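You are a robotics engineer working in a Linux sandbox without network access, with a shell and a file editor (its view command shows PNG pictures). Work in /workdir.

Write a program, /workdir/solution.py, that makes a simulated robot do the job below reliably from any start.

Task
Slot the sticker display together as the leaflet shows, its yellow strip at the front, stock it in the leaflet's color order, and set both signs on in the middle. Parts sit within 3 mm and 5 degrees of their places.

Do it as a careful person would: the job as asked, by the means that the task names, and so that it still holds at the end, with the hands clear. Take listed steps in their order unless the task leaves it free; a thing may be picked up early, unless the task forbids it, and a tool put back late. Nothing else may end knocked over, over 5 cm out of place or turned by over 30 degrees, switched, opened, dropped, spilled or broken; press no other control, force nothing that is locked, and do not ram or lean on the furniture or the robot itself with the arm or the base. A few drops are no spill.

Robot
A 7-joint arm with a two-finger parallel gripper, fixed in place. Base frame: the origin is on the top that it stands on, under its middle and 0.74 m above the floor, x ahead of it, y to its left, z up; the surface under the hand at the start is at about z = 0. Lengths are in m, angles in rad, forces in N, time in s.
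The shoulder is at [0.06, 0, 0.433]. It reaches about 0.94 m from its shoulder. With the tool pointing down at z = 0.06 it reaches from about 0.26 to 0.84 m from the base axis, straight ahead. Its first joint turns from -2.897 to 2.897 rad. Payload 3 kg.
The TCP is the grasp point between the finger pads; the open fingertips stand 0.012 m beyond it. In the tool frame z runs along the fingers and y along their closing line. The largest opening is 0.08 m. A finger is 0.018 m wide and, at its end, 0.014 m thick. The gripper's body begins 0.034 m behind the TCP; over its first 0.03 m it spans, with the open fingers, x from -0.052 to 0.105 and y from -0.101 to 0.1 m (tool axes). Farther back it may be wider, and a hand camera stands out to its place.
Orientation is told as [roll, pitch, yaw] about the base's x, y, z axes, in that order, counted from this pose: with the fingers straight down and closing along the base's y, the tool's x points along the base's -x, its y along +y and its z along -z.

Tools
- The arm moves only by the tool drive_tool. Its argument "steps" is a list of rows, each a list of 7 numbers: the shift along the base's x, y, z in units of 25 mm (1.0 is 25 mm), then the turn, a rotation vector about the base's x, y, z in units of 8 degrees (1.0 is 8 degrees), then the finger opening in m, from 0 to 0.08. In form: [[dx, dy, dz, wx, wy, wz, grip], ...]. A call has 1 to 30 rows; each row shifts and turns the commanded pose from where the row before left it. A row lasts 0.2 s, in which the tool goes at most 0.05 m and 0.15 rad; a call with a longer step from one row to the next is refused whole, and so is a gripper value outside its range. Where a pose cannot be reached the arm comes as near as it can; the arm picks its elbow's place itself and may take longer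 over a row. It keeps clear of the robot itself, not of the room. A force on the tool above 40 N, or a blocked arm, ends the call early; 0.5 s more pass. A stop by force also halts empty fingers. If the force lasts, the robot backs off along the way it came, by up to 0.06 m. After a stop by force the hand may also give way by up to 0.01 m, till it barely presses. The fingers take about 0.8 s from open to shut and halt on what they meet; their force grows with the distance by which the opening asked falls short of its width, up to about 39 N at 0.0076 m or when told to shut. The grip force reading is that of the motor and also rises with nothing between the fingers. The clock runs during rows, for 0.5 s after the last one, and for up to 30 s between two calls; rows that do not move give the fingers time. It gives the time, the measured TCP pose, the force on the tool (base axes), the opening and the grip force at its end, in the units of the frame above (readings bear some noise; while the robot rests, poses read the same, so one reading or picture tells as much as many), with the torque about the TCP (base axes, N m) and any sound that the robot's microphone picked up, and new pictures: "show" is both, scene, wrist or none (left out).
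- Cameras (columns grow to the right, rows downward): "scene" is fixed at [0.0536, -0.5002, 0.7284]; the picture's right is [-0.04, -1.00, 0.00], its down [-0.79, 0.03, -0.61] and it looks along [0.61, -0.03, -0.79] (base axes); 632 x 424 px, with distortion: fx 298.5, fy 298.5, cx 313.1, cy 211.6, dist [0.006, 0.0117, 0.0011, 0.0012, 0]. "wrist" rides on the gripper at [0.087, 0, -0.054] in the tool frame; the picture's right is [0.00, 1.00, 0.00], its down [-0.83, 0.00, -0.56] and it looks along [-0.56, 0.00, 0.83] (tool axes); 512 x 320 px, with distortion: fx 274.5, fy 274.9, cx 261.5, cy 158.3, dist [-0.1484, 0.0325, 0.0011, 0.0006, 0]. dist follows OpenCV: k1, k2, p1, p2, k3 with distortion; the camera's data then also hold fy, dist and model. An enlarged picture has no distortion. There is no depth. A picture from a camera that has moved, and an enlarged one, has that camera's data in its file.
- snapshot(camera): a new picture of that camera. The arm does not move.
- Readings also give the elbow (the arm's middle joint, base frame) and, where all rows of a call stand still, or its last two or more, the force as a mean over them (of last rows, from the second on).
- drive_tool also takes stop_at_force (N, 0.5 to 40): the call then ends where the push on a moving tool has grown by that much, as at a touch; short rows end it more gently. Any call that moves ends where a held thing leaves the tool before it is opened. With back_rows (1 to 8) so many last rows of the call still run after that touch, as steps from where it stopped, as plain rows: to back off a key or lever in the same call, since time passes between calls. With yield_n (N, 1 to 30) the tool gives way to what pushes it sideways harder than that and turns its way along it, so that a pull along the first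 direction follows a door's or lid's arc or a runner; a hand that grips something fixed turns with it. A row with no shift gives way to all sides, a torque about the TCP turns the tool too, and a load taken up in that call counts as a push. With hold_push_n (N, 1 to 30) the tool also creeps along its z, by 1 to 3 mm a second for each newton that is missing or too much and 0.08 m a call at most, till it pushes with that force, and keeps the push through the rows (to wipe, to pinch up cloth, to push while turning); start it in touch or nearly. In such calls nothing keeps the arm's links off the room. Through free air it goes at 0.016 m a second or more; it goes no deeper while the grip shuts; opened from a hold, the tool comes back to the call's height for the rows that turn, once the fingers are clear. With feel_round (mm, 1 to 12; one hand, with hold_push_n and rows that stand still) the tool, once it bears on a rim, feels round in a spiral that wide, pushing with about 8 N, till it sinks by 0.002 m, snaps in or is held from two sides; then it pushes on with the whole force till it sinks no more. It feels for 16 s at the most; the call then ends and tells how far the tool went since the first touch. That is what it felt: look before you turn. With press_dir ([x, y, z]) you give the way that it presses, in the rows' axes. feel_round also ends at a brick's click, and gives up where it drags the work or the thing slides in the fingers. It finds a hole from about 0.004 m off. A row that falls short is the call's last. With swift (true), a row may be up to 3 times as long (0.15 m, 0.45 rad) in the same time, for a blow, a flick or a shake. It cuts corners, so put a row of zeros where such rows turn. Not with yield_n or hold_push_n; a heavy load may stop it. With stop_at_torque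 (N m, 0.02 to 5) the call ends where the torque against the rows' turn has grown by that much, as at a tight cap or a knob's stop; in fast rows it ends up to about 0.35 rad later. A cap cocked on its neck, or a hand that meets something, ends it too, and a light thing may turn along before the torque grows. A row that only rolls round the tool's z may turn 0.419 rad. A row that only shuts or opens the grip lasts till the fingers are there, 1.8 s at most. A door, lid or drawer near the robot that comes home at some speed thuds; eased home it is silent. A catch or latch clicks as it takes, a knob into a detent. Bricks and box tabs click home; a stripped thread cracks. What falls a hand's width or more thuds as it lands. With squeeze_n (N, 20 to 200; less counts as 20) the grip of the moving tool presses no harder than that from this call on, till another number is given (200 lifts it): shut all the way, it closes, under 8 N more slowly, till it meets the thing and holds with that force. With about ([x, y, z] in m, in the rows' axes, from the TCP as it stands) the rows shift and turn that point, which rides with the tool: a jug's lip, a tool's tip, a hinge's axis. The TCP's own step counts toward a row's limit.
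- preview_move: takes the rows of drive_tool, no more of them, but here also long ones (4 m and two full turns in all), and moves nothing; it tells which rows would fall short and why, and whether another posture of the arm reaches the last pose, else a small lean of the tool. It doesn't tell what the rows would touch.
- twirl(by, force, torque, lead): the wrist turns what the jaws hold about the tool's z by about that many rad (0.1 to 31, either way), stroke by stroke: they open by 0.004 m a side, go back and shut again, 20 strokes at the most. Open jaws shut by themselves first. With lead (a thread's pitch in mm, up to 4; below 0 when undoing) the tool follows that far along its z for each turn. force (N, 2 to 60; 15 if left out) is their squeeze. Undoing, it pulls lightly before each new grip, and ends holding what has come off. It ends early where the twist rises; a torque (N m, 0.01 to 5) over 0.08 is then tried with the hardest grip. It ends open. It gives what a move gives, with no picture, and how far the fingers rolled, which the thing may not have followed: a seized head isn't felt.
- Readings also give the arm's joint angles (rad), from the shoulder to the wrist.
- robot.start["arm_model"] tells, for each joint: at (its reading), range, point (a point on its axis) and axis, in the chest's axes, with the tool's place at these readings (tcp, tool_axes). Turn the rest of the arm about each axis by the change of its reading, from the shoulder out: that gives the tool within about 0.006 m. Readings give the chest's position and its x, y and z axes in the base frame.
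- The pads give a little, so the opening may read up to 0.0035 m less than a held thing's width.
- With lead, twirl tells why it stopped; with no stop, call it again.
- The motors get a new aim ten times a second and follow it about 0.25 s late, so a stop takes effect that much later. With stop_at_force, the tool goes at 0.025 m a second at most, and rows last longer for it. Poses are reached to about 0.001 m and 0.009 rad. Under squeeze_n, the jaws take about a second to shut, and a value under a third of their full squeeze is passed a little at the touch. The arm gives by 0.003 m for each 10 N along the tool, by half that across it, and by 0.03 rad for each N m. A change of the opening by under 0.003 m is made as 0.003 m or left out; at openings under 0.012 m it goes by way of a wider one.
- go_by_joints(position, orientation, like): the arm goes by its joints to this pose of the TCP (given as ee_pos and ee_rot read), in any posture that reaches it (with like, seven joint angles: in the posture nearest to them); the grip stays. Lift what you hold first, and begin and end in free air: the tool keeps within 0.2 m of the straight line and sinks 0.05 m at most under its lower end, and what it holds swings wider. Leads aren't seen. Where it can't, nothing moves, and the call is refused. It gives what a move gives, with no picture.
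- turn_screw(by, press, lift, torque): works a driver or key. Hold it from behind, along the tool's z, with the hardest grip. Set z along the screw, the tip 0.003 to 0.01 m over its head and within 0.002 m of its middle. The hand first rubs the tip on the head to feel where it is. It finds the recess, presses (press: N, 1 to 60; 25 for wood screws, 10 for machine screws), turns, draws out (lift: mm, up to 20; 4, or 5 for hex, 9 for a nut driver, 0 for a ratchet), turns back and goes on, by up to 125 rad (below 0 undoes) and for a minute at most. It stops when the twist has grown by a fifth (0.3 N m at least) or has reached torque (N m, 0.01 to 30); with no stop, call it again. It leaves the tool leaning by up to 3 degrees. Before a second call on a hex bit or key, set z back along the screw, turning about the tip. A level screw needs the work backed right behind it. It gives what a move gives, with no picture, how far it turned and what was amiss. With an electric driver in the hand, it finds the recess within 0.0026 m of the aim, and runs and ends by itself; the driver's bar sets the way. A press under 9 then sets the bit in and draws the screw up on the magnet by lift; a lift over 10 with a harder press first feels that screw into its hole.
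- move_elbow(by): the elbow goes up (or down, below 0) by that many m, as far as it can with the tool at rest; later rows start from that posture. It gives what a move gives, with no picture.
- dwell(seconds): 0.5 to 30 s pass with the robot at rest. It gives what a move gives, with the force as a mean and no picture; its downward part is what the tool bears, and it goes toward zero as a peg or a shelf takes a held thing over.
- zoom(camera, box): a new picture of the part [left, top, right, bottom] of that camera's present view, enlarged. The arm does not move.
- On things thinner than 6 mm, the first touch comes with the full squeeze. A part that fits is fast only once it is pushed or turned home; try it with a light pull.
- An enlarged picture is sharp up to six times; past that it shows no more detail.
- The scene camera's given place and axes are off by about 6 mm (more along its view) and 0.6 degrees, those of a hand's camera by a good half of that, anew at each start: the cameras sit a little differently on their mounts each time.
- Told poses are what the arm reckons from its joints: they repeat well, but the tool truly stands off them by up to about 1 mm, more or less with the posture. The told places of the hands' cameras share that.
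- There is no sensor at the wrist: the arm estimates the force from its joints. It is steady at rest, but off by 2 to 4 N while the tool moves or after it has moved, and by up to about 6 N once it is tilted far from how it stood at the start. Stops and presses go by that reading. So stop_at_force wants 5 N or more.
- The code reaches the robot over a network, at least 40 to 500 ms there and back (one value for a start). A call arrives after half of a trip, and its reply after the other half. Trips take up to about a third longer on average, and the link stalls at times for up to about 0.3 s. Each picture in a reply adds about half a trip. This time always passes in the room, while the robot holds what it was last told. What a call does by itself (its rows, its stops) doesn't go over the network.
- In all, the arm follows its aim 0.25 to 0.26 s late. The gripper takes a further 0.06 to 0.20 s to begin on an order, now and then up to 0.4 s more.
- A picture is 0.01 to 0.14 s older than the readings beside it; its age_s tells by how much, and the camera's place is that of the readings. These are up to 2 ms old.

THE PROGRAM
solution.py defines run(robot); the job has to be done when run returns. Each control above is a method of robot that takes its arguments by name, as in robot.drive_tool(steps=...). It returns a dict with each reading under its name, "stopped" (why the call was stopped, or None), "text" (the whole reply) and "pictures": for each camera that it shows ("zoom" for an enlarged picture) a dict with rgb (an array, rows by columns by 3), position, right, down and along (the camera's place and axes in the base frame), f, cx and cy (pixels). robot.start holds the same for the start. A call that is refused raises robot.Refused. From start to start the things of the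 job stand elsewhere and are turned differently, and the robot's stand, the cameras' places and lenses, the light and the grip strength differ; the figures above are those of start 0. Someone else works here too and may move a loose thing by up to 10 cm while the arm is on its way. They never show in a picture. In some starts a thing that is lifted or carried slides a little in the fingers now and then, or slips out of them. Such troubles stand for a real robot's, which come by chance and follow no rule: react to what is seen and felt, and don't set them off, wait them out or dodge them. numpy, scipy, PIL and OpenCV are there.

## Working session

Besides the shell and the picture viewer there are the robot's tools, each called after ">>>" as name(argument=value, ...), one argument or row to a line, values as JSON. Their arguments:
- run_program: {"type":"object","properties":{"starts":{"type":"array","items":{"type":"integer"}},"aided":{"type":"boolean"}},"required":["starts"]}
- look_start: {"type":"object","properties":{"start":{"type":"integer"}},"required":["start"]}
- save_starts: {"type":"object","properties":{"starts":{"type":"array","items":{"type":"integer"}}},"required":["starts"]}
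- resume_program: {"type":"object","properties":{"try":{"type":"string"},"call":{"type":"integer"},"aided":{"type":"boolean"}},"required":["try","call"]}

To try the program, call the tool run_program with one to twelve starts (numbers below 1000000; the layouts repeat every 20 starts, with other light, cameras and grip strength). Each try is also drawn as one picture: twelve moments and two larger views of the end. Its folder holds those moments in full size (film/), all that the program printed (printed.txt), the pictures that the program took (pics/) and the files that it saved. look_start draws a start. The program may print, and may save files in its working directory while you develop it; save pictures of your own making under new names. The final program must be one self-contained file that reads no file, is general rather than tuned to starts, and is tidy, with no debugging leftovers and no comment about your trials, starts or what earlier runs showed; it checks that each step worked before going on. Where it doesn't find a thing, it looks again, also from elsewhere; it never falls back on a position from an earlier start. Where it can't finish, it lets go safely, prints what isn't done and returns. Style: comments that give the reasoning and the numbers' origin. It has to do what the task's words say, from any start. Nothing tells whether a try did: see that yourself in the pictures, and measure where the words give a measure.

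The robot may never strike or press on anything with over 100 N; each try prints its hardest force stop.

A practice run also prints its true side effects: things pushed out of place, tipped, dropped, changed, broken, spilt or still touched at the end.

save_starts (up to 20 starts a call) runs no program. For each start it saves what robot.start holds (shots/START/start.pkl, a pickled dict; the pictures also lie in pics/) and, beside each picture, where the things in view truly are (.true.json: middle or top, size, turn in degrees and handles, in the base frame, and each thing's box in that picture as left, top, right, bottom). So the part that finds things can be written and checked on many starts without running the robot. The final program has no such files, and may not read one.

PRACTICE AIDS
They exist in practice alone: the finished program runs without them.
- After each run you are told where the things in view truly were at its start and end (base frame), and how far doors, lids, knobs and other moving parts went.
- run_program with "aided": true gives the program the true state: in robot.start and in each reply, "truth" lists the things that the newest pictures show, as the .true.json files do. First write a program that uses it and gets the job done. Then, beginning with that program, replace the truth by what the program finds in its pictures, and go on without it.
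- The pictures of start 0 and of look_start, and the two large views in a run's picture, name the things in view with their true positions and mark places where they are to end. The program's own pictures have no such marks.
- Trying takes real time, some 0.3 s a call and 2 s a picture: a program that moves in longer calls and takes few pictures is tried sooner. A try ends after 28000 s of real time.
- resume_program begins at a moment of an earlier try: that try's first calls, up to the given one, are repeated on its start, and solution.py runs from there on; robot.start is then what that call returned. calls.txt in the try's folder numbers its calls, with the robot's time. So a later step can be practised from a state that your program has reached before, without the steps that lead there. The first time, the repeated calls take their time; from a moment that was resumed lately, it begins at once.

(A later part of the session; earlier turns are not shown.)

```bash
cd /workdir && cat dev/hooks.py dev/off.py build.sh /tmp/dry.py; cat dev/cfg.json; ls runs | tail -40
```

```text
# ---- dev hooks (not part of the final program)
import time as _time, pickle as _pickle, traceback as _tb, os as _os, json as _json
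_CFG = _json.load(open('/workdir/dev/cfg.json'))
_LOG = open("log.txt", "w")
_S = dict(n=0, truth=[], job=None, t0=_time.time(), k=0, sim=0)
class _Stop(BaseException): pass
def log(*a):
    print(f"[{_S['n']:3d} {_S['sim']:4.0f}s]", *a, file=_LOG, flush=True)
def _f(v, k=1000, d=1):
    return "(" + " ".join(f"{x*k:.{d}f}" for x in np.ravel(v)) + ")"
def _six(T):
    s = untwist(T); return _f(s[:3]) + _f(s[3:], 1 / DEG)
class _Robot:
    def __init__(self, r, start): self.r = r; self.start = start; self.Refused = r.Refused
    def __getattr__(self, name):
        fn = getattr(self.r, name)
        def call(**kw):
            if _time.time() - _S['t0'] > _CFG['real']: raise _Stop('watchdog')
            if _S['n'] - _S.get('n0', 0) >= _CFG.get('calls', 1e9): raise _Stop('calls')
            out = fn(**kw); _S['n'] += 1; _S['sim'] = out.get('time_s', _S['sim'])
            if out.get('truth'): _S['truth'] = out['truth']
            if name == 'drive_tool':
                _S['text'] = out['text']
                if out['stopped'] and 'stop_at_force' not in kw or out['stopped'] and 'force' not in str(out['stopped']) and 'touch' not in str(out['stopped']): log('STOPPED', out['stopped'], '|', out['text'][:300].replace('\n', ' '))
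                for line in out['text'].split('\n'):
                    if 'sound' in line.lower() or 'heard' in line.lower(): log('SOUND', line)
            return out
        return call
def _wrap(cls, name, after=None, before=None):
    fn = getattr(cls, name)
    def w(self, *a, **k):
        ctx = before(self, *a, **k) if before else None
        try: out = fn(self, *a, **k)
        except Trouble as e:
            if not getattr(e, 'logged', 0):
                log('TROUBLE in', name, ':', e); e.logged = 1
                if 'short' in str(e): log('   goal', _f(a[0][-1][:3, 3]) if name == 'move' else '', 'text', _S['text'].replace('\n', ' ')[:900])
            raise
        if after: after(self, ctx, out, *a, **k)
        return out
    setattr(cls, name, w)
def _state(self):
    return dict(gap=self.arm.gap, error=self.camera.error, gain=self.camera.gain, hand=self.arm.pose, reading={k: v for k, v in self.arm.reading.items() if k in ('ee_pos', 'ee_rot', 'finger_gap', 'time_s', 'joint angles')},
                things={t.name: t.pose for t in self.backdrop() + [self.mat] if t.name != 'holder'}, holders=[(t.shape.size[0], t.pose) for t in self.holders], placed=[p.name for p in self.parts if p.placed],
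                held=self.held and self.held.name, bare=self.bare.votes.astype(np.float16), grasp=self.grasp, truth=_S['truth'], mount=self.mount, offset=self.arm.offset, held_gap=self.held_gap, taken_from=self.taken_from,
                sequence=[p.name for p in self.sequence], last_seen={p.name: p.last_seen for p in self.parts}, grip=self.arm.grip, ceiling=self.ceiling)
def _restore(job, d):
    job.by = {t.name: t for t in job.parts + [job.base, job.leaflet, job.mat, job.table, job.pedestal]}
    for name, pose in d['things'].items(): job.by[name].pose = pose
    job.holders = [Thing('holder', holder_shape(l / MM), P) for l, P in d['holders']]
    for name in d['placed']: job.by[name].placed = True
    job.held = job.by[d['held']] if d['held'] else None; job.grasp = d['grasp']; job.held_gap = d.get('held_gap', d['gap']); job.taken_from = d.get('taken_from')
    job.camera.error, job.camera.gain, job.ceiling = d['error'], d['gain'], d.get('ceiling', 0.135)
    job.mount, job.arm.offset, job.arm.grip = d.get('mount', job.mount), d.get('offset', np.zeros(3)), d.get('grip', OPEN)
    job.bare.votes = d['bare'].astype(float)
    if 'sequence' in d: job.sequence = [job.by[n] for n in d['sequence']]
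    for i, p in enumerate(job.sequence[9:-1]): assign(p, i // 3, 2 - i % 3)
    for n, v in d.get('last_seen', {}).items(): job.by[n].last_seen = v
def _dump(self, view, name):
    _pickle.dump(dict(_state(self), rgb=view.rgb.astype(np.uint8), told=view.told, f=view.f, centre=view.centre), open(f"{name}{_S['n']:03d}.pkl", "wb"))
_wrap(Bench, 'snap', lambda self, ctx, view, *a, **k: _dump(self, view, 'view'))
def _true(self, part):
    key = {'side': 'side', 'rail': 'rail', 'box': part.name.split()[0]}.get(part.name.split()[1], part.name.split()[0])
    L = _S['truth'] if isinstance(_S['truth'], list) else _S['truth'].get('things', [])
    L = [t for t in L if key in t['name'] and 'centre' in t]
    if not L or part.pose is None: return ''
    t = min(L, key=lambda t: np.linalg.norm(t['centre'] - part.middle))
    return ' TRUE-est ' + _f(self.base.pose[:3, :3].T @ (t['centre'] - part.middle), d=0) + ' tilt %s/%.0f' % (t.get('tilt'), np.arccos(np.clip(part.pose[2, 2], -1, 1)) / DEG) + ' yaw %.0f' % ((t['yaw'] - heading(part.pose[:3, 0]) / DEG + 45) % 90 - 45)
def _track(self, before, out, part, view, *a):
    if out is False or (out and (apart(before, part.pose)[0] > 0.003 or apart(before, part.pose)[1] > 0.05)):
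        log('  track', part.name, out, 'merit %.2f' % _S.get('merit', 0), _six(inverse(before) @ part.pose), _true(self, part))
_wrap(Job, 'track', _track, lambda self, part, view, *a: part.pose)
_refine = refine
def refine(*a):
    _S['merit'] = _refine(*a); return _S['merit']
_fit = fit
def fit(*a):
    out = _fit(*a); _S['share'] = out[0]; return out
_wrap(Bench, 'seek', lambda self, c, out, part, *a, **k: _S.get('started') and log('  seek', part.name, out, out and _f(part.middle), _true(self, part)))
def _sd(self, before, out, view):
    d = apart(before, self.base.pose)
    if not out or _S['share'] < 0.8 or d[0] > 0.0007 or d[1] > 0.004: log('  display', out, 'share %.2f' % _S['share'], _six(inverse(before) @ self.base.pose))
_wrap(Job, 'sight_display', _sd, lambda self, view: self.base.pose)
def _sh(self, before, out, view):
    log('  held merit %.2f' % out, _six(inverse(before) @ self.grasp), 'gap %.1f' % (self.arm.gap * 1000), _true(self, self.held))
    if _CFG.get('scene') and self.held:
        v = View(self.robot.start['pictures']['scene'], Camera()); u = v.project(self.held.middle)
        u = np.clip(u, (66, 44), (566, 380)); box = [int(x) for x in np.r_[u - (66, 44), u + (66, 44)]]
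        _dump(self, View(self.robot.zoom(camera='scene', box=box)['pictures']['zoom'], Camera()), 'scene')
_wrap(Job, 'sight_held', _sh, lambda self, view: self.grasp)
def _lower(self, c, out, goal, *a):
    T = inverse(self.base.pose)
    log('  lower h=%.1f' % (out * 1000), 'off', _f((T[:3, :3] @ (self.held.pose[:3, 3] - goal[:3, 3]))[:2]), 'F', _f(T[:3, :3] @ self.arm.force, 1, 0), '' if self.arm.reading['stopped'] else 'free')
_wrap(Job, 'lower', _lower)
def _take(self, c, out, part, plan):
    log('  took', part.name, _f(plan.grasp.tool[:3, 3], d=0), 'w %.0f open %.0f gap %.1f lean %.0f roll %.0f price %.2f' % (plan.grasp.width * 1000, plan.opening * 1000, self.arm.gap * 1000, lean_of(self.arm.pose) / DEG, plan.grasp.roll / DEG, plan.price), 'r %.2f' % np.linalg.norm(self.arm.pose[:2, 3]), c)
def _pre(self, part):
    _S['started'] = 1; log(part.name.upper(), 'real %.0f cpu %.0f' % (_time.time() - _S['t0'], _time.process_time()))
    _pickle.dump(_state(self), open(f"state{_S['n']:03d}.pkl", "wb"))
    if part.name == _CFG.get('until'): raise _Stop('until')
_wrap(Job, 'take', _take, lambda self, part, plan: _true(self, part))
_wrap(Job, 'advance', None, _pre)
_wrap(Job, 'set_down', lambda self, c, out, goal, gap: log('  parked at', _f(apply(inverse(self.base.pose), goal[:3, 3]), d=0), 'up', goal[2, :3].round(1)))
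_wrap(Bench, 'lose', None, lambda self, part: log('  LOST', part.name))
def _insp(self, c, out, part, views):
    d = self.misplacement(part)
    log('  inspect', part.name, 'ok' if out else 'BAD', len(views), 'merit %.2f %.1f mm %.1f deg' % (_S['merit'], d[0] * 1000, d[1] / DEG), _f(apply(inverse(self.base.pose), part.pose[:3, 3]) - np.array(part.place) * MM), _true(self, part))
_wrap(Job, 'inspect', _insp)
def _refit(self, before, out, part, view):
    if self.arm.pose[2, 3] < part.middle[2] + 0.075 and np.linalg.norm((self.arm.pose[:3, 3] - part.middle)[:2]) < 0.06 and part is _S.get('taking'):
        log('  last look %.2f' % out, _six(inverse(before) @ part.pose), _true(self, part))
_wrap(Job, 'refit', _refit, lambda self, part, view: part.pose)
_wrap(Job, 'take', lambda *a: _S.update(taking=None), lambda self, part, plan: _S.update(taking=part))
_wrap(Job, 'face', lambda self, c, out, box: c[0] and log('  faced', box.name, 'turned %.0f' % (apart(c[1], box.pose)[1] / DEG), _true(self, box)), lambda self, box: (box.in_doubt, box.pose))
_wrap(Job, 'recover', None, lambda self: log('  RECOVER', self.held and self.held.name))
_wrap(Job, 'review', None, lambda self: log('REVIEW'))
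_wrap(Job, 'strayed', lambda self, c, out, part, view: out and log('  strayed?', part.name))
for _n in ('insert', 'approach', 'hover', 'travel', 'move', 'find', 'plan'): _wrap(Job, _n)
_run = run
def run(robot):
    start = robot.start
    if 'arm_model' not in start or start['time_s'] > 1:
        def _when(folder, n): return float([l for l in open(f'{folder}/calls.txt') if l.split()[0] == str(n)][0].split()[1])
        folder, n = min(_CFG['resume'], key=lambda r: abs(_when(*r) - start['time_s'])); _S['n'] = n; _S['n0'] = n
        log('RESUMED', folder, n, start.get('time_s'), start.get('joint angles'))
        start = _pickle.load(open(f'{folder}/start.pkl', 'rb'))
        f = f'{folder}/state{n:03d}.pkl'
        d = _pickle.load(open(f if _os.path.exists(f) else f'{folder}/view{n:03d}.pkl', 'rb'))
        def prepare(job):
            _S['started'] = 1; _restore(job, d); job.arm.read(robot.start if 'ee_pos' in robot.start else dict(start, **d['reading']))
        Job.prepare = prepare
    _pickle.dump(start, open('start.pkl', 'wb'))
    try: _run(_Robot(robot, start))
    except _Stop as e: log('STOP', e)
    except Exception: log(_tb.format_exc()); raise
    log('END real %.0f' % (_time.time() - _S['t0']))
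# offline helpers: load solution + a saved view as a Job
import sys, os, pickle, glob, time
sys.path.insert(0,'/workdir/dev')
exec(''.join(open(f).read() for f in sorted(glob.glob('/workdir/src/*.py'))))
from util import save
class FakeRobot:
    def __init__(s,start): s.start=start
_h=open('/workdir/dev/hooks.py').read(); exec(_h[_h.index('def _restore'):_h.index('def _dump')])
def load_view(run,n=None,kind='view'):
    d0=glob.glob(f'/workdir/runs/{run}')[0]
    f=sorted(glob.glob(d0+'/view*.pkl'))[-1] if n is None else f'{d0}/{kind}{n:03d}.pkl'
    d=pickle.load(open(f,'rb'))
    st=d0+'/start.pkl'
    job=Job(FakeRobot(pickle.load(open(st if os.path.exists(st) else f"/workdir/shots/{int(d0.split('start')[-1])%20}/start.pkl",'rb'))))
    _restore(job,d); H=d['hand']
    job.arm.read(dict(job.arm.reading,finger_gap=d['gap'])); job.arm.pose=H; job.truth=d['truth']
    if 'rgb' not in d: return job,None
    T=d['told']
    view=View(dict(rgb=d['rgb'],position=T[:3,3],right=T[:3,0],down=T[:3,1],along=T[:3,2],f=d['f'],cx=d['centre'][0],cy=d['centre'][1]),job.camera if kind=='view' else Camera(),Thing('hand',fingers_shape(round(d['gap']/MM*2)/2),H))
    return job,view
def draw(view,things,scale=2):
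    im=np.clip(view.rgb,0,255).astype(np.uint8); im=cv2.resize(im,None,fx=scale,fy=scale,interpolation=cv2.INTER_CUBIC)
    for t in things:
        P,sl,off=edge_offsets(view,t,[o for o in things if o is not t],2)
        for q,o in zip((view.project(P)+.5)*scale-.5,off): cv2.circle(im,tuple(int(x) for x in np.round(q)),0,(0,255,0) if abs(o)<0.8 else (255,0,255),-1)
    return np.ascontiguousarray(im[::-1,::-1])
def dry_run(job,verbose=True):
    order=job.sequence
    for w in order:
        for k in range(6):
            if w.placed: break
            t=time.time()
            try: part,plan,last=job.plan(w)
            except Trouble as e:
                print('   FAIL',e,'r %.2f'%np.linalg.norm(w.middle[:2]),f3(apply(inverse(job.base.pose),w.middle),d=0),'t %.1f'%(time.time()-t)); w.pose=job.places(w)[0]; w.placed=True; break
            l=lean_of(plan.grasp.over(part.pose))/DEG
            if verbose or not last or l>1 or plan.price>1: print('  ',w.name,'|',part.name if part is not w else '','' if last else 'PARK '+f3(apply(inverse(job.base.pose),plan.goal[:3,3]),d=0),f3(plan.grasp.tool[:3,3],d=0),'w %.0f'%(plan.grasp.width*1000),'lean %.0f %.0f'%(l,lean_of(plan.goal@plan.grasp.tool)/DEG),'roll %.0f'%(plan.grasp.roll/DEG),'price %.2f open %.0f t %.1f'%(plan.price,plan.opening*1000,time.time()-t))
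            part.pose=plan.goal; part.placed=last
        else: print('   LOOP',w.name)
def f3(v,k=1000,d=1): return "("+" ".join(f"{x*k:.{d}f}" for x in np.ravel(v))+")"
def six(T):
    s=untwist(T); return f3(s[:3])+f3(s[3:],1/DEG)
if __name__=='__main__':
    # off.py run scale cols n n n : overlays with the poses known at the next saved view
    run,scale,cols=sys.argv[1],int(sys.argv[2]),int(sys.argv[3]); ims=[]
    for n in sys.argv[4:]:
        job,view=load_view(run,int(n)); ims.append(draw(view,job.things(),scale) if scale>1 else np.ascontiguousarray(view.rgb.astype(np.uint8)[::-1,::-1]))
        cv2.putText(ims[-1],n,(4,14),0,0.5,(255,0,255),1)
    save('a',ims,cols)
#!/bin/bash
cd /workdir
if [ "$1" = final ]; then cat src/*.py > solution.py; else cat src/*.py dev/hooks.py > solution.py; fi
python -m py_compile solution.py && python -m pyflakes solution.py 2>/dev/null; wc -l solution.py
exec(open('/workdir/dev/off.py').read().split("if __name__")[0])
for run in sys.argv[1:]:
    d0=f'/workdir/runs/{run}'; st=sorted(glob.glob(d0+'/state*.pkl'))
    if not st: print(run,'no state'); continue
    job,_=load_view(run,int(st[0][-7:-4]),'state')
    print('==',run,[p.name for p in job.parts if p.pose is None])
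    if any(p.pose is None for p in job.parts): continue
    dry_run(job,True)
{"real": 5400, "scene": 0, "calls": 8, "resume": [["/workdir/runs/019_start73",213],["/workdir/runs/019_start75",113]]}
013_start0
013_start15
013_start2
013_start21
013_start27
013_start28
014_start0
015_start0
015_start15
015_start3
016_start0
016_start15
016_start2
016_start3
017_start3
018_start40
018_start41
018_start42
018_start43
018_start45
018_start47
018_start50
018_start51
018_start53
018_start54
018_start55
018_start57
019_start61
019_start62
019_start64
019_start66
019_start67
019_start68
019_start70
019_start71
019_start73
019_start74
019_start75
019_start77
020_start73
```

```bash
cd /workdir && ls runs/019_start62 | head -30; ls runs/019_start62/film; cat runs/019_start62/log.txt | head -70; cat dev/slides.py
```

```text
calls.txt
film
film.png
log.txt
pics
printed.txt
scene033.pkl
scene036.pkl
scene049.pkl
scene052.pkl
scene065.pkl
scene068.pkl
scene081.pkl
scene095.pkl
scene109.pkl
scene123.pkl
scene137.pkl
scene151.pkl
scene166.pkl
scene179.pkl
scene192.pkl
scene195.pkl
scene208.pkl
scene211.pkl
scene224.pkl
scene227.pkl
scene240.pkl
scene243.pkl
scene259.pkl
scene263.pkl
00_0s.png
01_26s.png
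02_65s.png
03_96s.png
04_124s.png
05_158s.png
06_199s.png
07_250s.png
08_316s.png
09_414s.png
10_517s.png
11_637s.png
[ 24   67s] LOW STEP real 237 cpu 18
[ 28   75s]   last look 1.92 (-0.1 -0.3 -0.2)(0.0 0.1 0.0)  TRUE-est (1 1 -0) tilt 0/0 yaw 0
[ 32   80s]   held merit 1.90 (0.2 -0.0 0.0)(-0.0 0.0 0.0) gap 23.2  TRUE-est (1 1 0) tilt 0/0 yaw 0
[ 33   80s]   took low step (0 0 21) w 24 open 35 gap 23.2 lean 0 roll 0 price 0.14 r 0.31  TRUE-est (1 1 -0) tilt 0/0 yaw 0
[ 35   84s]   held merit 1.51 (0.1 0.0 -0.1)(-0.0 0.2 -0.0) gap 23.2  TRUE-est (1 1 -0) tilt 0/0 yaw 0
[ 37   88s]   lower h=-0.1 off (0.1 -0.5) F (-1 -0 -0) 
[ 40   92s]   inspect low step ok 1 merit 1.49 0.4 mm 0.4 deg (-0.2 -0.3 -0.1)  TRUE-est (1 1 0) tilt 0/0 yaw 0
[ 40   92s] HIGH STEP real 343 cpu 19
[ 44   99s]   last look 1.88 (-0.1 0.3 -0.1)(-0.0 -0.1 0.0)  TRUE-est (0 1 -0) tilt 0/0 yaw 0
[ 48  104s]   held merit 1.92 (-0.0 -0.0 0.0)(-0.0 -0.0 -0.0) gap 23.6  TRUE-est (1 1 0) tilt 6/6 yaw -0
[ 49  104s]   took high step (-30 0 47) w 24 open 36 gap 23.6 lean 25 roll 0 price 1.31 r 0.25  TRUE-est (0 1 -0) tilt 0/0 yaw 0
[ 51  108s]   held merit 1.43 (0.1 -0.0 -0.1)(-0.1 0.0 0.0) gap 23.6  TRUE-est (0 1 1) tilt 0/0 yaw 0
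[ 53  112s]   lower h=-0.4 off (-0.3 0.1) F (1 -1 1) 
[ 56  116s]   inspect high step ok 1 merit 1.48 0.3 mm 0.2 deg (-0.2 0.1 -0.1)  TRUE-est (1 1 0) tilt 0/0 yaw 0
[ 56  116s] LEFT SIDE real 442 cpu 21
[ 60  124s]   last look 1.76 (0.0 0.1 -0.2)(-0.0 0.0 0.4)  TRUE-est (1 1 0) tilt 0/0 yaw 0
[ 64  130s]   held merit 1.85 (0.7 -0.1 0.1)(-0.0 0.1 -0.0) gap 16.4  TRUE-est (0 1 0) tilt 1/0 yaw 0
[ 65  130s]   took purple box (18 0 60) w 17 open 24 gap 16.4 lean 0 roll 0 price 0.71 r 0.53  TRUE-est (1 1 0) tilt 0/0 yaw 1
[ 67  134s]   held merit 1.80 (0.5 0.0 -0.2)(-0.2 -0.2 0.1) gap 16.4  TRUE-est (-0 2 0) tilt 0/0 yaw -0
[ 69  138s]   lower h=-0.4 off (0.4 -0.1) F (-0 -0 -0) 
[ 71  141s]   parked at (-122 -103 -18) up [0. 0. 1.]
[ 71  141s] LEFT SIDE real 542 cpu 26
[ 75  149s]   last look 1.73 (-0.2 -0.3 0.0)(0.0 0.0 -0.0)  TRUE-est (0 1 -0) tilt 0/0 yaw 0
[ 78  155s]   took left side (22 0 76) w 6 open 18 gap 5.9 lean 0 roll 0 price 0.09 r 0.47  TRUE-est (1 1 -0) tilt 0/0 yaw 0
[ 80  158s]   held merit 1.83 (0.2 -0.0 0.1)(0.0 0.0 -0.0) gap 5.9  TRUE-est (0 1 -0) tilt 0/0 yaw -0
[ 82  163s]   lower h=-0.1 off (0.1 -0.2) F (-0 -2 1) 
[ 85  166s]   inspect left side ok 1 merit 1.88 0.4 mm 0.1 deg (0.0 -0.1 0.4)  TRUE-est (1 1 -0) tilt 0/0 yaw 0
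[ 85  166s] RIGHT SIDE real 697 cpu 27
[ 89  170s]   last look 1.56 (0.1 0.0 -0.3)(0.0 0.0 0.0)  TRUE-est (0 1 -0) tilt 0/0 yaw 0
[ 92  176s]   took right side (22 0 76) w 6 open 24 gap 5.9 lean 0 roll 0 price 0.07 r 0.41  TRUE-est (0 1 -0) tilt 0/0 yaw 0
[ 94  179s]   held merit 1.87 (-0.0 -0.0 0.2)(0.0 -0.1 -0.0) gap 5.9  TRUE-est (0 1 -0) tilt 0/0 yaw 0
[ 96  184s]   lower h=0.1 off (0.4 -0.1) F (0 -1 0) 
[ 99  187s]   inspect right side ok 1 merit 1.87 0.5 mm 0.3 deg (0.1 0.1 0.2)  TRUE-est (1 1 -0) tilt 0/0 yaw -0
[ 99  187s] FRONT RAIL real 823 cpu 27
[103  196s]   last look 1.92 (-0.1 0.1 0.2)(0.0 -0.0 -0.0)  TRUE-est (1 1 -0) tilt 0/0 yaw 0
[106  202s]   took front rail (12 0 24) w 5 open 12 gap 4.3 lean 0 roll 0 price 1.08 r 0.42  TRUE-est (1 1 -0) tilt 0/0 yaw 0
[108  205s]   held merit 1.89 (-0.3 -0.0 0.2)(-0.0 -0.1 -0.0) gap 4.3  TRUE-est (0 1 -1) tilt 0/0 yaw 0
[109  205s]   display True share 0.91 (0.6 0.4 0.2)(-0.0 -0.0 -0.0)
[110  209s]   lower h=0.4 off (0.2 -0.3) F (1 -2 0) 
[113  212s]   inspect front rail ok 1 merit 1.96 0.6 mm 0.2 deg (0.5 -0.2 0.2)  TRUE-est (1 1 -0) tilt 0/0 yaw 0
[113  212s] MIDDLE RAIL real 941 cpu 30
[117  220s]   last look 1.92 (-0.2 0.2 0.2)(-0.0 0.0 -0.0)  TRUE-est (1 1 -1) tilt 0/0 yaw 0
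[120  225s]   took middle rail (-12 0 24) w 5 open 13 gap 4.3 lean 0 roll 0 price 0.97 r 0.38  TRUE-est (1 1 -0) tilt 0/0 yaw 0
[122  228s]   held merit 1.82 (-0.2 -0.0 0.2)(-0.0 -0.0 -0.0) gap 4.3  TRUE-est (1 1 -1) tilt 0/0 yaw -0
[124  232s]   lower h=1.0 off (0.7 -0.8) F (-0 -1 1) 
[127  235s]   inspect middle rail ok 1 merit 1.92 0.8 mm 0.2 deg (0.5 -0.5 0.2)  TRUE-est (1 1 -0) tilt 0/0 yaw 0
[127  235s] REAR RAIL real 1056 cpu 33
[131  241s]   last look 1.92 (-0.1 0.0 0.2)(0.0 -0.0 0.0)  TRUE-est (1 1 -0) tilt 0/0 yaw 0
[134  246s]   took rear rail (12 0 24) w 5 open 13 gap 4.3 lean 0 roll 0 price 0.74 r 0.47  TRUE-est (1 1 -0) tilt 0/0 yaw 0
[136  250s]   held merit 1.79 (-0.2 0.0 0.2)(0.0 -0.1 -0.1) gap 4.3  TRUE-est (0 1 -0) tilt 0/0 yaw -0
[138  253s]   lower h=0.6 off (0.8 0.2) F (0 -1 -0) 
[141  256s]   inspect rear rail ok 1 merit 1.74 0.6 mm 0.3 deg (0.6 0.0 0.2)  TRUE-est (1 1 -0) tilt 0/0 yaw 0
[141  256s] BACK PANEL real 1145 cpu 35
[145  262s]   last look 1.80 (-0.1 0.3 0.2)(-0.0 -0.0 -0.0)  TRUE-est (1 1 -1) tilt 0/0 yaw 0
[148  267s]   took back panel (-12 0 42) w 5 open 24 gap 4.7 lean 0 roll 0 price 0.02 r 0.34  TRUE-est (1 1 -1) tilt 0/0 yaw 0
[150  271s]   held merit 1.69 (-0.2 -0.0 0.1)(0.0 -0.0 -0.1) gap 4.7  TRUE-est (1 1 -1) tilt 0/0 yaw 0
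[152  275s]   lower h=1.5 off (0.3 -0.1) F (-1 -1 -1) 
[155  278s]   inspect back panel ok 1 merit 1.72 0.5 mm 0.2 deg (0.4 0.0 0.2)  TRUE-est (0 1 -0) tilt 0/0 yaw 0
[155  278s] SMALL SIGN real 1242 cpu 36
[160  293s]   last look 1.35 (-0.2 -0.3 -0.2)(0.1 -0.0 -0.3) 
[163  298s]   took small sign (0 0 35) w 3 open 17 gap 2.5 lean 0 roll 0 price 0.75 r 0.66 
[165  302s]   held merit 1.39 (1.1 -0.1 -0.0)(-0.0 -0.0 -0.0) gap 2.5 
[167  306s]   lower h=-0.4 off (1.2 -0.0) F (-1 -0 -2) 
[169  310s]   parked at (-172 117 -18) up [0. 0. 1.]
[169  310s] SMALL SIGN real 1350 cpu 40
[173  318s]   last look 1.53 (0.0 -1.1 -0.7)(-0.1 0.0 0.4) 
[176  324s]   took small sign (0 0 31) w 36 open 46 gap 35.7 lean 0 roll 0 price 0.41 r 0.37 
[178  328s]   held merit 1.36 (0.2 -0.1 0.5)(0.0 -0.2 -0.0) gap 35.7 
[180  332s]   lower h=-0.2 off (0.7 0.5) F (-0 -1 1) 
[183  335s]   inspect small sign ok 1 merit 1.67 0.8 mm 0.3 deg (0.7 -0.1 -0.4) 
import re,sys,glob
for f in sorted(glob.glob(f'/workdir/runs/{sys.argv[1]}_start*/log.txt')):
    out=[];name='';n=0;prev=''
    L=open(f).read().split('\n')
    for i,l in enumerate(L):
        m=re.search(r'\] ([A-Z ]+) real',l)
        if m: name=m.group(1).lower(); stage='lift'
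        m=re.search(r'took (\w+ \w+) \((.*?)\)',l)
        if m: name=m.group(1); n+=1; stage='carry'
        m=re.search(r'held merit (\S+) \((\S+) (\S+) (\S+)\)\((\S+) (\S+) (\S+)\)',l)
        if m:
            x,y,z,a,b,c=map(float,m.groups()[1:])
            if (x*x+z*z)**.5>2.2 or abs(b)>2: out.append(f'{name}/{stage} {(x*x+z*z)**.5:.0f}mm {b:.0f}d')
        m=re.search(r'row (\d+): the held thing left.*ee_pos: \[(.*?)\]',l)
        if m: out.append(f'{name}/{stage} OUT z={m.group(2).split()[-1]}')
    print(f.split('/')[-2],n,'; '.join(out))
```

View /workdir/start0/pics/000_scene.png

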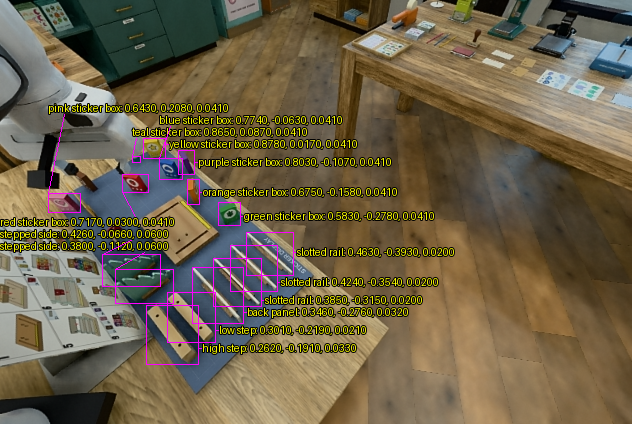

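```bash
cd /workdir && python dev/slides.py 018; python dev/slides.py 019; for s in 61 62 64 66 67 68 70 71 73 74 75 77; do echo $s $(tail -1 runs/019_start$s/log.txt); done; cat runs/019_start67/printed.txt | tail -5
```

```text
018_start40 23 small sign/carry 2mm -5d
018_start41 0 
018_start42 19 
018_start43 21 small sign/carry 2mm -4d
018_start45 21 blue box/carry 11mm -1d; purple box/carry OUT z=0.096
018_start47 24 
018_start50 21 
018_start51 9 low step/carry 22mm -4d; low step/carry 13mm -1d; low step/carry 0mm -3d; right side/carry 5mm 7d
018_start53 18 yellow box/carry 6mm -0d; green box/lift OUT z=0.0915
018_start54 21 red box/carry 3mm -1d; purple box/carry 15mm -2d
018_start55 20 
018_start57 20 
019_start61 21 right side/carry 16mm 1d; right side/carry 7mm -2d; right side/carry 5mm -4d; back panel/carry 3mm -3d; blue box/carry 2mm 6d; teal box/lift 13mm 1d; teal box/lift 2mm -3d; green box/lift 5mm 1d; green box/carry 5mm -4d
019_start62 21 
019_start64 23 high step/lift OUT z=0.0745; high step/lift 20mm -0d; small sign/lift OUT z=0.1088; header sign/carry 4mm 1d; small sign/carry 6mm -0d; orange box/carry 3mm -0d; red box/lift 20mm -5d; red box/lift OUT z=0.0917; red box/carry OUT z=0.2372; green box/carry 3mm -13d; green box/carry 12mm -9d; green box/lift OUT z=0.075
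019_start66 21 
019_start67 26 red box/carry 14mm -0d; green box/carry OUT z=0.2383; brown box/carry OUT z=0.1968; header sign/lift OUT z=0.1084; green box/carry OUT z=0.1003
019_start68 22 red box/carry 2mm -8d; red box/carry 1mm -4d; red box/carry 6mm -6d; purple box/lift 11mm 0d
019_start70 20 high step/lift OUT z=0.0731; high step/lift 19mm 0d
019_start71 29 header sign/carry 12mm -0d; yellow box/carry 3mm -1d; red box/carry 2mm -8d; red box/carry 2mm -8d; teal box/carry OUT z=0.1989; green box/lift 12mm -2d; purple box/carry OUT z=0.205
019_start73 21 left side/carry 3mm -3d; left side/carry 4mm 3d; left side/carry 3mm 1d; teal box/carry 4mm -1d
019_start74 21 red box/lift 2mm -4d
019_start75 6 middle rail/carry OUT z=0.1619
019_start77 20 right side/carry 3mm -3d
61 [469 793s] END real 4529
62 [366 637s] END real 3112
64 [626 1058s] END real 5407
66 [444 985s] END real 5461
67 [599 1051s] END real 5411
68 [448 776s] END real 4250
70 [407 714s] END real 3394
71 [640 1195s] END real 5413
73 [443 944s] END real 4936
74 [355 699s] END real 3231
75 [126 233s] END real 1003
77 [354 571s] END real 2906
The green box is given up for now: there is no way to grip the green box.
The brown box is given up for now: there is no way to grip the brown box.
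```

```bash
cd /workdir && grep -h -B3 -A6 "held thing left" runs/019_start{64,67,71,75}/log.txt | cut -c1-230 | head -120
```

```text
[ 40   85s]   inspect low step ok 1 merit 1.47 0.1 mm 0.2 deg (0.1 -0.1 0.0)  TRUE-est (-1 1 -1) tilt 0/0 yaw 0
[ 40   85s] HIGH STEP real 332 cpu 17
[ 44   90s]   last look 1.89 (-0.0 0.4 0.3)(0.0 0.1 -0.0)  TRUE-est (-0 0 -1) tilt 0/0 yaw 0
[ 47   95s] STOPPED stopped in row 4: the held thing left the tool; the commanded pose is now the measured one | time_s: 95.3 ee_pos: [0.2617, -0.1916, 0.0745] ee_rot: [0.028, 0.0, 0.789] contact_force: [0.1, -0.5, -0.6] torque: [
[ 48   95s]   held merit 1.85 (-0.4 0.4 -20.0)(-0.0 -0.1 -0.2) gap 12.0  TRUE-est (0 0 -1) tilt 0/2 yaw 0
[ 50   97s]   LOST high step
[ 50   97s] TROUBLE in lower : it slipped out of the fingers
[ 50   97s]   RECOVER None
[ 52  100s] HIGH STEP real 398 cpu 18
[ 54  105s]   seek high step True (261.5 -191.4 33.6)  TRUE-est (1 -0 -1) tilt 0/0 yaw 0
--
[173  277s]   inspect back panel ok 1 merit 1.76 0.5 mm 0.4 deg (-0.1 0.4 0.2)  TRUE-est (-1 1 -0) tilt 0/0 yaw 0
[173  277s] SMALL SIGN real 1393 cpu 31
[177  284s]   last look 1.72 (-0.1 0.2 0.0)(0.1 -0.0 -0.1) 
[180  290s] STOPPED stopped in row 4: the held thing left the tool; the commanded pose is now the measured one | time_s: 290.2 ee_pos: [0.6263, 0.139, 0.1088] ee_rot: [-0.007, -0.002, 0.784] contact_force: [-0.3, -0.6, -1.1] torqu
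[180  290s]   LOST header sign
[180  290s] TROUBLE in move : it slipped out of the fingers
[180  290s]   RECOVER None
[182  292s] SMALL SIGN real 1471 cpu 34
[184  294s]   seek header sign True (629.1 139.1 47.8) 
[188  300s]   last look 1.57 (-0.9 -0.1 0.1)(-0.1 0.0 0.0) 
--
[279  439s] RED BOX real 2321 cpu 50
[281  441s]   track red box True merit 1.91 (-10.4 -0.1 -1.4)(0.2 0.7 -0.2)  TRUE-est (-2 2 1) tilt 0/1 yaw 0
[283  445s]   last look 1.78 (-0.5 0.0 0.3)(-0.1 -0.0 -0.4)  TRUE-est (-2 2 1) tilt 0/1 yaw 1
[286  450s] STOPPED stopped in row 4: the held thing left the tool; the commanded pose is now the measured one | time_s: 450.2 ee_pos: [0.9059, 0.039, 0.0917] ee_rot: [-0.005, -0.511, 0.672] contact_force: [0.1, 1.8, 0.4] torque: 
[286  450s]   LOST red box
[286  450s] TROUBLE in move : it slipped out of the fingers
[286  450s]   RECOVER None
[288  453s] RED BOX real 2383 cpu 54
[290  456s]   seek red box True (904.4 39.7 42.0)  TRUE-est (-1 -0 -1) tilt 0/0 yaw 2
[294  463s]   last look 1.79 (-0.5 0.2 -0.3)(-0.0 0.1 -0.2)  TRUE-est (-1 1 -0) tilt 0/0 yaw 1
--
[309  483s]   last look 1.86 (-0.4 0.1 -0.2)(-0.1 0.0 -0.0)  TRUE-est (-2 1 1) tilt 0/0 yaw 0
[313  488s]   held merit 1.78 (0.5 0.1 0.1)(-0.1 0.1 0.0) gap 16.4  TRUE-est (-2 1 0) tilt 0/0 yaw 0
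[314  488s]   took red box (0 0 63) w 17 open 35 gap 16.4 lean 0 roll 0 price 0.68 r 0.69  TRUE-est (-2 1 0) tilt 0/0 yaw 0
[315  491s] STOPPED stopped in row 5: the held thing left the tool; the commanded pose is now the measured one | time_s: 490.6 ee_pos: [0.6749, 0.0647, 0.2372] ee_rot: [0.005, -0.002, 0.545] contact_force: [0.1, 0.5, -1.1] torque:
[315  491s] SOUND heard: thud
[315  491s]   LOST red box
[315  491s] TROUBLE in move : it slipped out of the fingers
[315  491s]   RECOVER None
[317  492s] RED BOX real 2601 cpu 58
[319  495s]   seek red box False False 
--
[478  786s] GREEN BOX real 4014 cpu 79
[480  788s]   track green box True merit 1.43 (12.9 1.0 -0.7)(0.1 -0.1 2.4)  TRUE-est (7 -3 -8) tilt 90/0 yaw 28
[482  790s]   last look 1.30 (0.2 -0.0 -0.1)(-0.0 0.0 0.5)  TRUE-est (7 -3 -8) tilt 90/0 yaw 27
[485  795s] STOPPED stopped in row 2: the held thing left the tool; the commanded pose is now the measured one | time_s: 794.8 ee_pos: [0.3537, -0.1825, 0.075] ee_rot: [0.0, 0.002, 0.579] contact_force: [-2.3, -0.9, -2.6] torque: 
[485  795s]   LOST green box
[485  795s] TROUBLE in move : it slipped out of the fingers
[485  795s]   RECOVER None
[487  798s] GREEN BOX real 4074 cpu 80
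[489  802s]   seek green box True (359.6 -178.8 32.6)  TRUE-est (0 -0 -1) tilt 90/90 yaw -30
[492  810s]   faced green box turned 0  TRUE-est (-1 0 -0) tilt 90/90 yaw -5
--
[412  668s]   last look 1.86 (-0.8 -0.3 -0.2)(-0.1 0.0 0.0)  TRUE-est (-1 -1 1) tilt 0/0 yaw 0
[416  672s]   held merit 1.73 (0.3 0.0 0.1)(0.1 0.0 -0.0) gap 16.3  TRUE-est (-0 -1 1) tilt 0/0 yaw 1
[417  672s]   took green box (0 0 63) w 17 open 35 gap 16.3 lean 0 roll 0 price 0.61 r 0.75  TRUE-est (-1 -0 1) tilt 0/0 yaw 0
[418  675s] STOPPED stopped in row 6: the held thing left the tool; the commanded pose is now the measured one | time_s: 674.9 ee_pos: [0.6955, 0.1918, 0.2383] ee_rot: [-0.007, -0.003, 2.141] contact_force: [1.2, -0.2, -0.8] torqu
[418  675s] SOUND heard: thud
[418  675s]   LOST green box
[418  675s] TROUBLE in move : it slipped out of the fingers
[418  675s]   RECOVER None
[420  677s] GREEN BOX real 3522 cpu 74
[422  682s]   seek green box True (750.4 249.0 19.0)  TRUE-est (-0 0 -1) tilt 90/90 yaw 1
--
[434  721s]   last look 1.78 (0.7 0.2 -0.7)(-0.0 0.0 0.0) 
[438  725s]   held merit 1.61 (0.7 0.0 0.0)(-0.1 -0.3 0.0) gap 16.3 
[439  725s]   took brown box (0 0 60) w 17 open 35 gap 16.3 lean 0 roll 0 price 0.40 r 0.73 
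[440  727s] STOPPED stopped in row 4: the held thing left the tool; the commanded pose is now the measured one | time_s: 727.0 ee_pos: [0.718, -0.0305, 0.1968] ee_rot: [0.002, -0.005, 0.92] contact_force: [1.3, -1.3, 0.1] torque: 
[440  727s] SOUND heard: thud
[440  727s]   LOST brown box
[440  727s] TROUBLE in move : it slipped out of the fingers
[440  727s]   RECOVER None
[442  729s] BROWN BOX real 3744 cpu 102
[444  732s]   seek brown box False False 
--
[548  934s]   strayed? brown box
[548  934s]   seek brown box False False 
[550  935s]   last look 1.66 (-0.1 0.1 0.0)(0.0 0.0 -0.1) 
[553  940s] STOPPED stopped in row 4: the held thing left the tool; the commanded pose is now the measured one | time_s: 940.3 ee_pos: [0.6264, 0.279, 0.1084] ee_rot: [-0.005, -0.002, 0.78] contact_force: [0.7, -2.1, -1.4] torque:
[553  940s]   LOST header sign
[553  940s] TROUBLE in move : it slipped out of the fingers
[553  940s]   RECOVER None
[555  943s] HEADER SIGN real 5006 cpu 122
[557  945s]   seek header sign False False 
[559  952s]   seek header sign True (626.6 279.5 53.3) 
--
[586 1008s]   last look 1.62 (0.4 -0.3 0.5)(-0.1 -0.0 -0.0)  TRUE-est (-1 0 1) tilt 90/90 yaw 1
[590 1013s]   held merit 1.51 (0.9 -0.0 -0.4)(-0.0 0.3 0.0) gap 44.9  TRUE-est (-2 0 1) tilt 90/90 yaw 0
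[591 1013s]   took green box (0 10 32) w 46 open 56 gap 44.9 lean 0 roll 0 price 1.04 r 0.79  TRUE-est (-1 1 1) tilt 90/90 yaw 1
[592 1016s] STOPPED stopped in row 9: the held thing left the tool; the commanded pose is now the measured one | time_s: 1016.1 ee_pos: [0.6331, 0.1982, 0.1003] ee_rot: [0.0, 0.003, 0.721] contact_force: [1.2, -1.0, -0.9] torque: 
[592 1016s] SOUND heard: thud
[592 1016s]   LOST green box
[592 1016s] TROUBLE in move : it slipped out of the fingers
[592 1016s]   RECOVER None
[594 1019s] GREEN BOX real 5297 cpu 137
[596 1021s]   seek green box True (637.4 198.7 17.6)  TRUE-est (-1 0 0) tilt 90/90 yaw -0
--
[367  605s]   last look 1.91 (0.4 0.3 0.1)(0.0 -0.1 0.2)  TRUE-est (-1 1 1) tilt 0/0 yaw 0
[371  610s]   held merit 1.84 (0.7 -0.1 0.1)(0.1 -0.2 -0.0) gap 16.4  TRUE-est (-1 -0 1) tilt 0/0 yaw 0
[372  610s]   took teal box (0 0 63) w 17 open 35 gap 16.4 lean 0 roll 0 price 0.59 r 0.77  TRUE-est (-1 1 1) tilt 0/0 yaw 0
[373  613s] STOPPED stopped in row 13: the held thing left the tool; the commanded pose is now the measured one | time_s: 613.3 ee_pos: [0.6392, -0.1381, 0.1989] ee_rot: [-0.007, -0.002, 0.869] contact_force: [0.7, 0.5, -0.2] torq
[373  613s]   LOST teal box
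[373  613s] TROUBLE in move : it slipped out of the fingers
[373  613s]   RECOVER None
[375  615s] TEAL BOX real 3048 cpu 83
[377  619s]   seek teal box False False 
[379  625s]   seek teal box False False 
--
[532  907s]   last look 1.90 (-0.3 0.1 0.0)(0.0 -0.1 -0.4)  TRUE-est (-1 1 1) tilt 0/0 yaw 0
[536  912s]   held merit 1.88 (0.6 -0.0 -0.0)(-0.0 -0.0 -0.0) gap 16.4  TRUE-est (-1 0 0) tilt 0/0 yaw 0
[537  912s]   took purple box (0 0 60) w 17 open 35 gap 16.4 lean 0 roll 0 price 0.40 r 0.42  TRUE-est (-1 1 1) tilt 0/0 yaw -0
[538  914s] STOPPED stopped in row 7: the held thing left the tool; the commanded pose is now the measured one | time_s: 914.2 ee_pos: [0.4579, -0.1967, 0.205] ee_rot: [0.0, 0.007, 1.217] contact_force: [-1.0, 1.1, 0.1] torque: [-
[538  914s] SOUND heard: thud
[538  914s]   LOST purple box
[538  914s] TROUBLE in move : it slipped out of the fingers
[538  914s]   RECOVER None
[540  916s] PURPLE BOX real 4461 cpu 157
[542  921s]   seek purple box True (400.7 -218.9 41.6)  TRUE-est (-1 0 -1) tilt 0/0 yaw -0
```

```bash
cd /workdir && cat runs/020_start73/log.txt | cut -c1-700 | head -20; grep -A12 "LEFT SIDE" runs/019_start73/log.txt | cut -c1-170 | head -30; grep -A8 "RIGHT SIDE" runs/019_start61/log.txt | cut -c1-170 | head -24; grep -A8 "RIGHT SIDE" runs/019_start77/log.txt | cut -c1-170 | head -14
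```

```text
[213    0s] RESUMED /workdir/runs/019_start73 213 388.1 [1.667, -0.731, -2.019, 2.389, -1.107, 0.728, -0.265]
[213    0s] SMALL SIGN real 1382 cpu 2
[216  397s] TROUBLE in move : the arm fell 27 mm and 0 degrees short (None)
[216  397s]    goal (540.4 25.8 62.8) text time_s: 397.2 ee_pos: [0.5412, 0.0256, 0.0897] ee_rot: [-0.005, 0.007, -1.578] contact_force: [-0.5, 0.5, 1.5] torque: [-0.02, -0.06, -0.02] finger_gap: 0.0444 grasp_force: 0.1 joint angles: [2.806, -0.597, -2.857, 2.347, -0.609, 0.267, 2.073] elbow: [0.297, -0.0579, 0.6501] out of reach, approached as far as the arm can: row 5 (row 5: joint 3, 7 at its end (1 is at the shoulder); short by 0.01 m and 0.017 rad) joints allow a turn about the tool's z of: [0.0, -6.109] chest position: [-0.0, 0.0001, 0.4329] chest axes: [[1.0, 0.0, 0.0], [0.0, 1.0, 0.0], [0.0, 0.0, 1.0]]
[216  397s]   RECOVER None
[218  400s] SMALL SIGN real 1404 cpu 4
[221  405s] TROUBLE in move : the arm fell 19 mm and 1 degrees short (None)
[221  405s]    goal (540.5 25.7 62.7) text time_s: 404.7 ee_pos: [0.5412, 0.0256, 0.0817] ee_rot: [-0.017, 0.009, -1.578] contact_force: [-1.2, 0.2, 1.3] torque: [-0.14, -0.08, -0.1] finger_gap: 0.0456 grasp_force: 0.2 joint angles: [2.808, -0.621, -2.859, 2.33, -0.611, 0.274, 2.072] elbow: [0.3021, -0.0601, 0.6441] out of reach, approached as far as the arm can: row 6 (row 6: joint 3, 7 at its end (1 is at the shoulder); short by 0.019 m and 0.017 rad) joints allow a turn about the tool's z of: [0.0, -6.109] chest position: [-0.0, 0.0001, 0.4329] chest axes: [[1.0, 0.0, 0.0], [0.0, 1.0, 0.0], [0.0, 0.0, 1.0]]
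[221  405s]   RECOVER None
[221  405s] STOP calls
[221  405s] END real 1412
[ 58  124s] LEFT SIDE real 451 cpu 19
[ 62  132s]   last look 1.41 (0.5 -0.1 0.3)(0.0 -0.1 -0.2)  TRUE-est (0 0 0) tilt 0/0 yaw 0
[ 65  137s]   took left side (22 0 76) w 6 open 18 gap 6.0 lean 0 roll 0 price 0.08 r 0.41  TRUE-est (0 1 0) tilt 0/0 yaw 0
[ 67  140s]   held merit 1.62 (2.6 -0.3 1.9)(-0.2 -2.9 0.3) gap 6.0  TRUE-est (0 1 -0) tilt 0/3 yaw -0
[ 69  145s]   lower h=12.0 off (-3.1 -0.9) F (-1 -0 1) 
[ 70  147s]   lower h=5.7 off (0.2 1.2) F (-2 2 2) 
[ 71  149s]   lower h=6.3 off (-0.6 -0.5) F (-2 -1 1) 
[ 72  150s]   lower h=5.7 off (0.4 -0.4) F (0 1 0) 
[ 73  152s]   lower h=4.7 off (-0.2 0.6) F (-0 1 0) 
[ 74  154s]   lower h=5.0 off (0.1 -1.2) F (-1 2 -0) 
[ 75  156s]   lower h=4.9 off (-0.7 0.8) F (-2 2 0) 
[ 76  157s]   lower h=4.8 off (1.1 -0.1) F (-1 -0 0) 
[ 77  159s]   lower h=4.7 off (-0.1 -0.5) F (-1 0 -0) 
--
[109  219s] LEFT SIDE real 1197 cpu 20
[113  222s]   last look 1.40 (-6.6 0.0 1.1)(0.0 0.7 -0.7)  TRUE-est (1 1 -1) tilt 0/1 yaw -0
[113  222s] TROUBLE in take : it is not where it was seen
[113  222s]   RECOVER None
[115  226s] LEFT SIDE real 1216 cpu 21
[119  229s]   last look 1.40 (1.0 0.4 0.1)(0.0 -0.0 -0.2)  TRUE-est (1 0 -1) tilt 0/1 yaw -0
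[122  234s]   took left side (22 0 76) w 6 open 24 gap 6.0 lean 0 roll 0 price 0.07 r 0.54  TRUE-est (0 1 -1) tilt 0/1 yaw -0
[124  238s]   held merit 1.57 (0.1 0.1 -0.2)(0.1 -0.1 0.0) gap 6.0  TRUE-est (-0 -0 -2) tilt 1/0 yaw 0
[125  238s]   display True share 0.93 (-0.4 0.7 -0.1)(-0.0 -0.0 -0.6)
[126  243s]   lower h=8.0 off (0.2 0.5) F (-0 2 1) 
[127  244s]   lower h=8.7 off (0.3 -0.7) F (-1 0 2) 
[128  246s]   lower h=8.4 off (-0.5 0.0) F (-1 3 1) 
[129  248s]   lower h=8.4 off (-0.1 0.5) F (-1 2 1) 
[130  249s]   lower h=9.5 off (0.7 -0.2) F (-1 1 1) 
[131  251s]   lower h=5.7 off (0.0 -0.7) F (-1 -0 -0) 
[132  253s]   lower h=4.4 off (-1.0 0.6) F (-0 -0 0) 
[ 70  136s] RIGHT SIDE real 562 cpu 19
[ 74  140s]   last look 1.46 (0.1 0.1 0.2)(-0.0 -0.0 -0.3)  TRUE-est (-0 -1 -0) tilt 0/0 yaw 0
[ 77  146s]   took right side (22 0 76) w 6 open 19 gap 5.9 lean 0 roll 0 price 0.11 r 0.48  TRUE-est (-0 -1 0) tilt 0/0 yaw -0
[ 79  149s]   held merit 1.69 (0.1 -0.0 0.1)(-0.1 -0.0 0.0) gap 5.9  TRUE-est (-0 -2 -0) tilt 0/0 yaw 0
[ 81  154s]   lower h=7.7 off (-0.3 -0.3) F (0 -0 2) 
[ 82  156s]   lower h=7.4 off (-0.1 -0.0) F (-0 0 2) 
[ 83  157s]   lower h=6.8 off (-0.6 -0.2) F (-0 1 -1) 
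[ 84  159s]   lower h=6.7 off (0.2 -0.2) F (-0 0 -1) 
[ 85  160s]   lower h=5.5 off (0.1 -0.1) F (-0 -1 0) 
--
[ 97  184s] RIGHT SIDE real 875 cpu 21
[101  189s]   last look 1.81 (-0.1 -0.0 0.1)(-0.0 0.0 -0.0)  TRUE-est (-1 -0 -1) tilt 4/4 yaw -0
[104  195s]   took right side (22 0 76) w 6 open 19 gap 5.5 lean 4 roll 0 price 0.17 r 0.66  TRUE-est (-1 -0 -1) tilt 4/4 yaw -0
[106  197s]   held merit 1.53 (0.1 -0.0 -15.7)(0.0 0.7 -0.1) gap 5.5  TRUE-est (-1 -2 -8) tilt 4/1 yaw 0
[108  201s]   lower h=14.7 off (3.9 -0.4) F (1 1 -2) 
[109  203s]   lower h=12.1 off (-0.3 -0.4) F (-1 -2 -0) 
[110  204s]   lower h=13.9 off (1.4 0.2) F (-0 -0 2) 
[111  206s]   lower h=6.6 off (-1.0 -1.2) F (0 1 2) 
[112  208s]   lower h=6.7 off (-0.2 1.5) F (-1 1 1) 
[ 75  139s] RIGHT SIDE real 572 cpu 26
[ 79  142s]   last look 1.47 (0.3 -0.1 0.2)(0.0 -0.0 -0.0)  TRUE-est (1 -1 -0) tilt 0/0 yaw -0
[ 82  147s]   took right side (22 0 76) w 6 open 19 gap 5.9 lean 0 roll 0 price 0.12 r 0.42  TRUE-est (1 -1 0) tilt 0/0 yaw -0
[ 84  150s]   held merit 1.74 (1.4 0.0 2.1)(-0.0 -3.0 0.0) gap 5.9  TRUE-est (0 -1 -0) tilt 0/3 yaw -0
[ 85  150s]   display True share 0.76 (-0.1 -0.3 -0.4)(0.0 0.0 0.0)
[ 86  154s]   lower h=11.8 off (0.9 -0.2) F (0 -0 1) 
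[ 87  156s]   lower h=7.0 off (-1.0 0.2) F (3 -1 1) 
[ 88  157s]   lower h=5.9 off (-0.7 0.4) F (1 -2 -1) 
[ 89  159s]   lower h=5.9 off (0.6 -0.5) F (1 -0 -1) 
```

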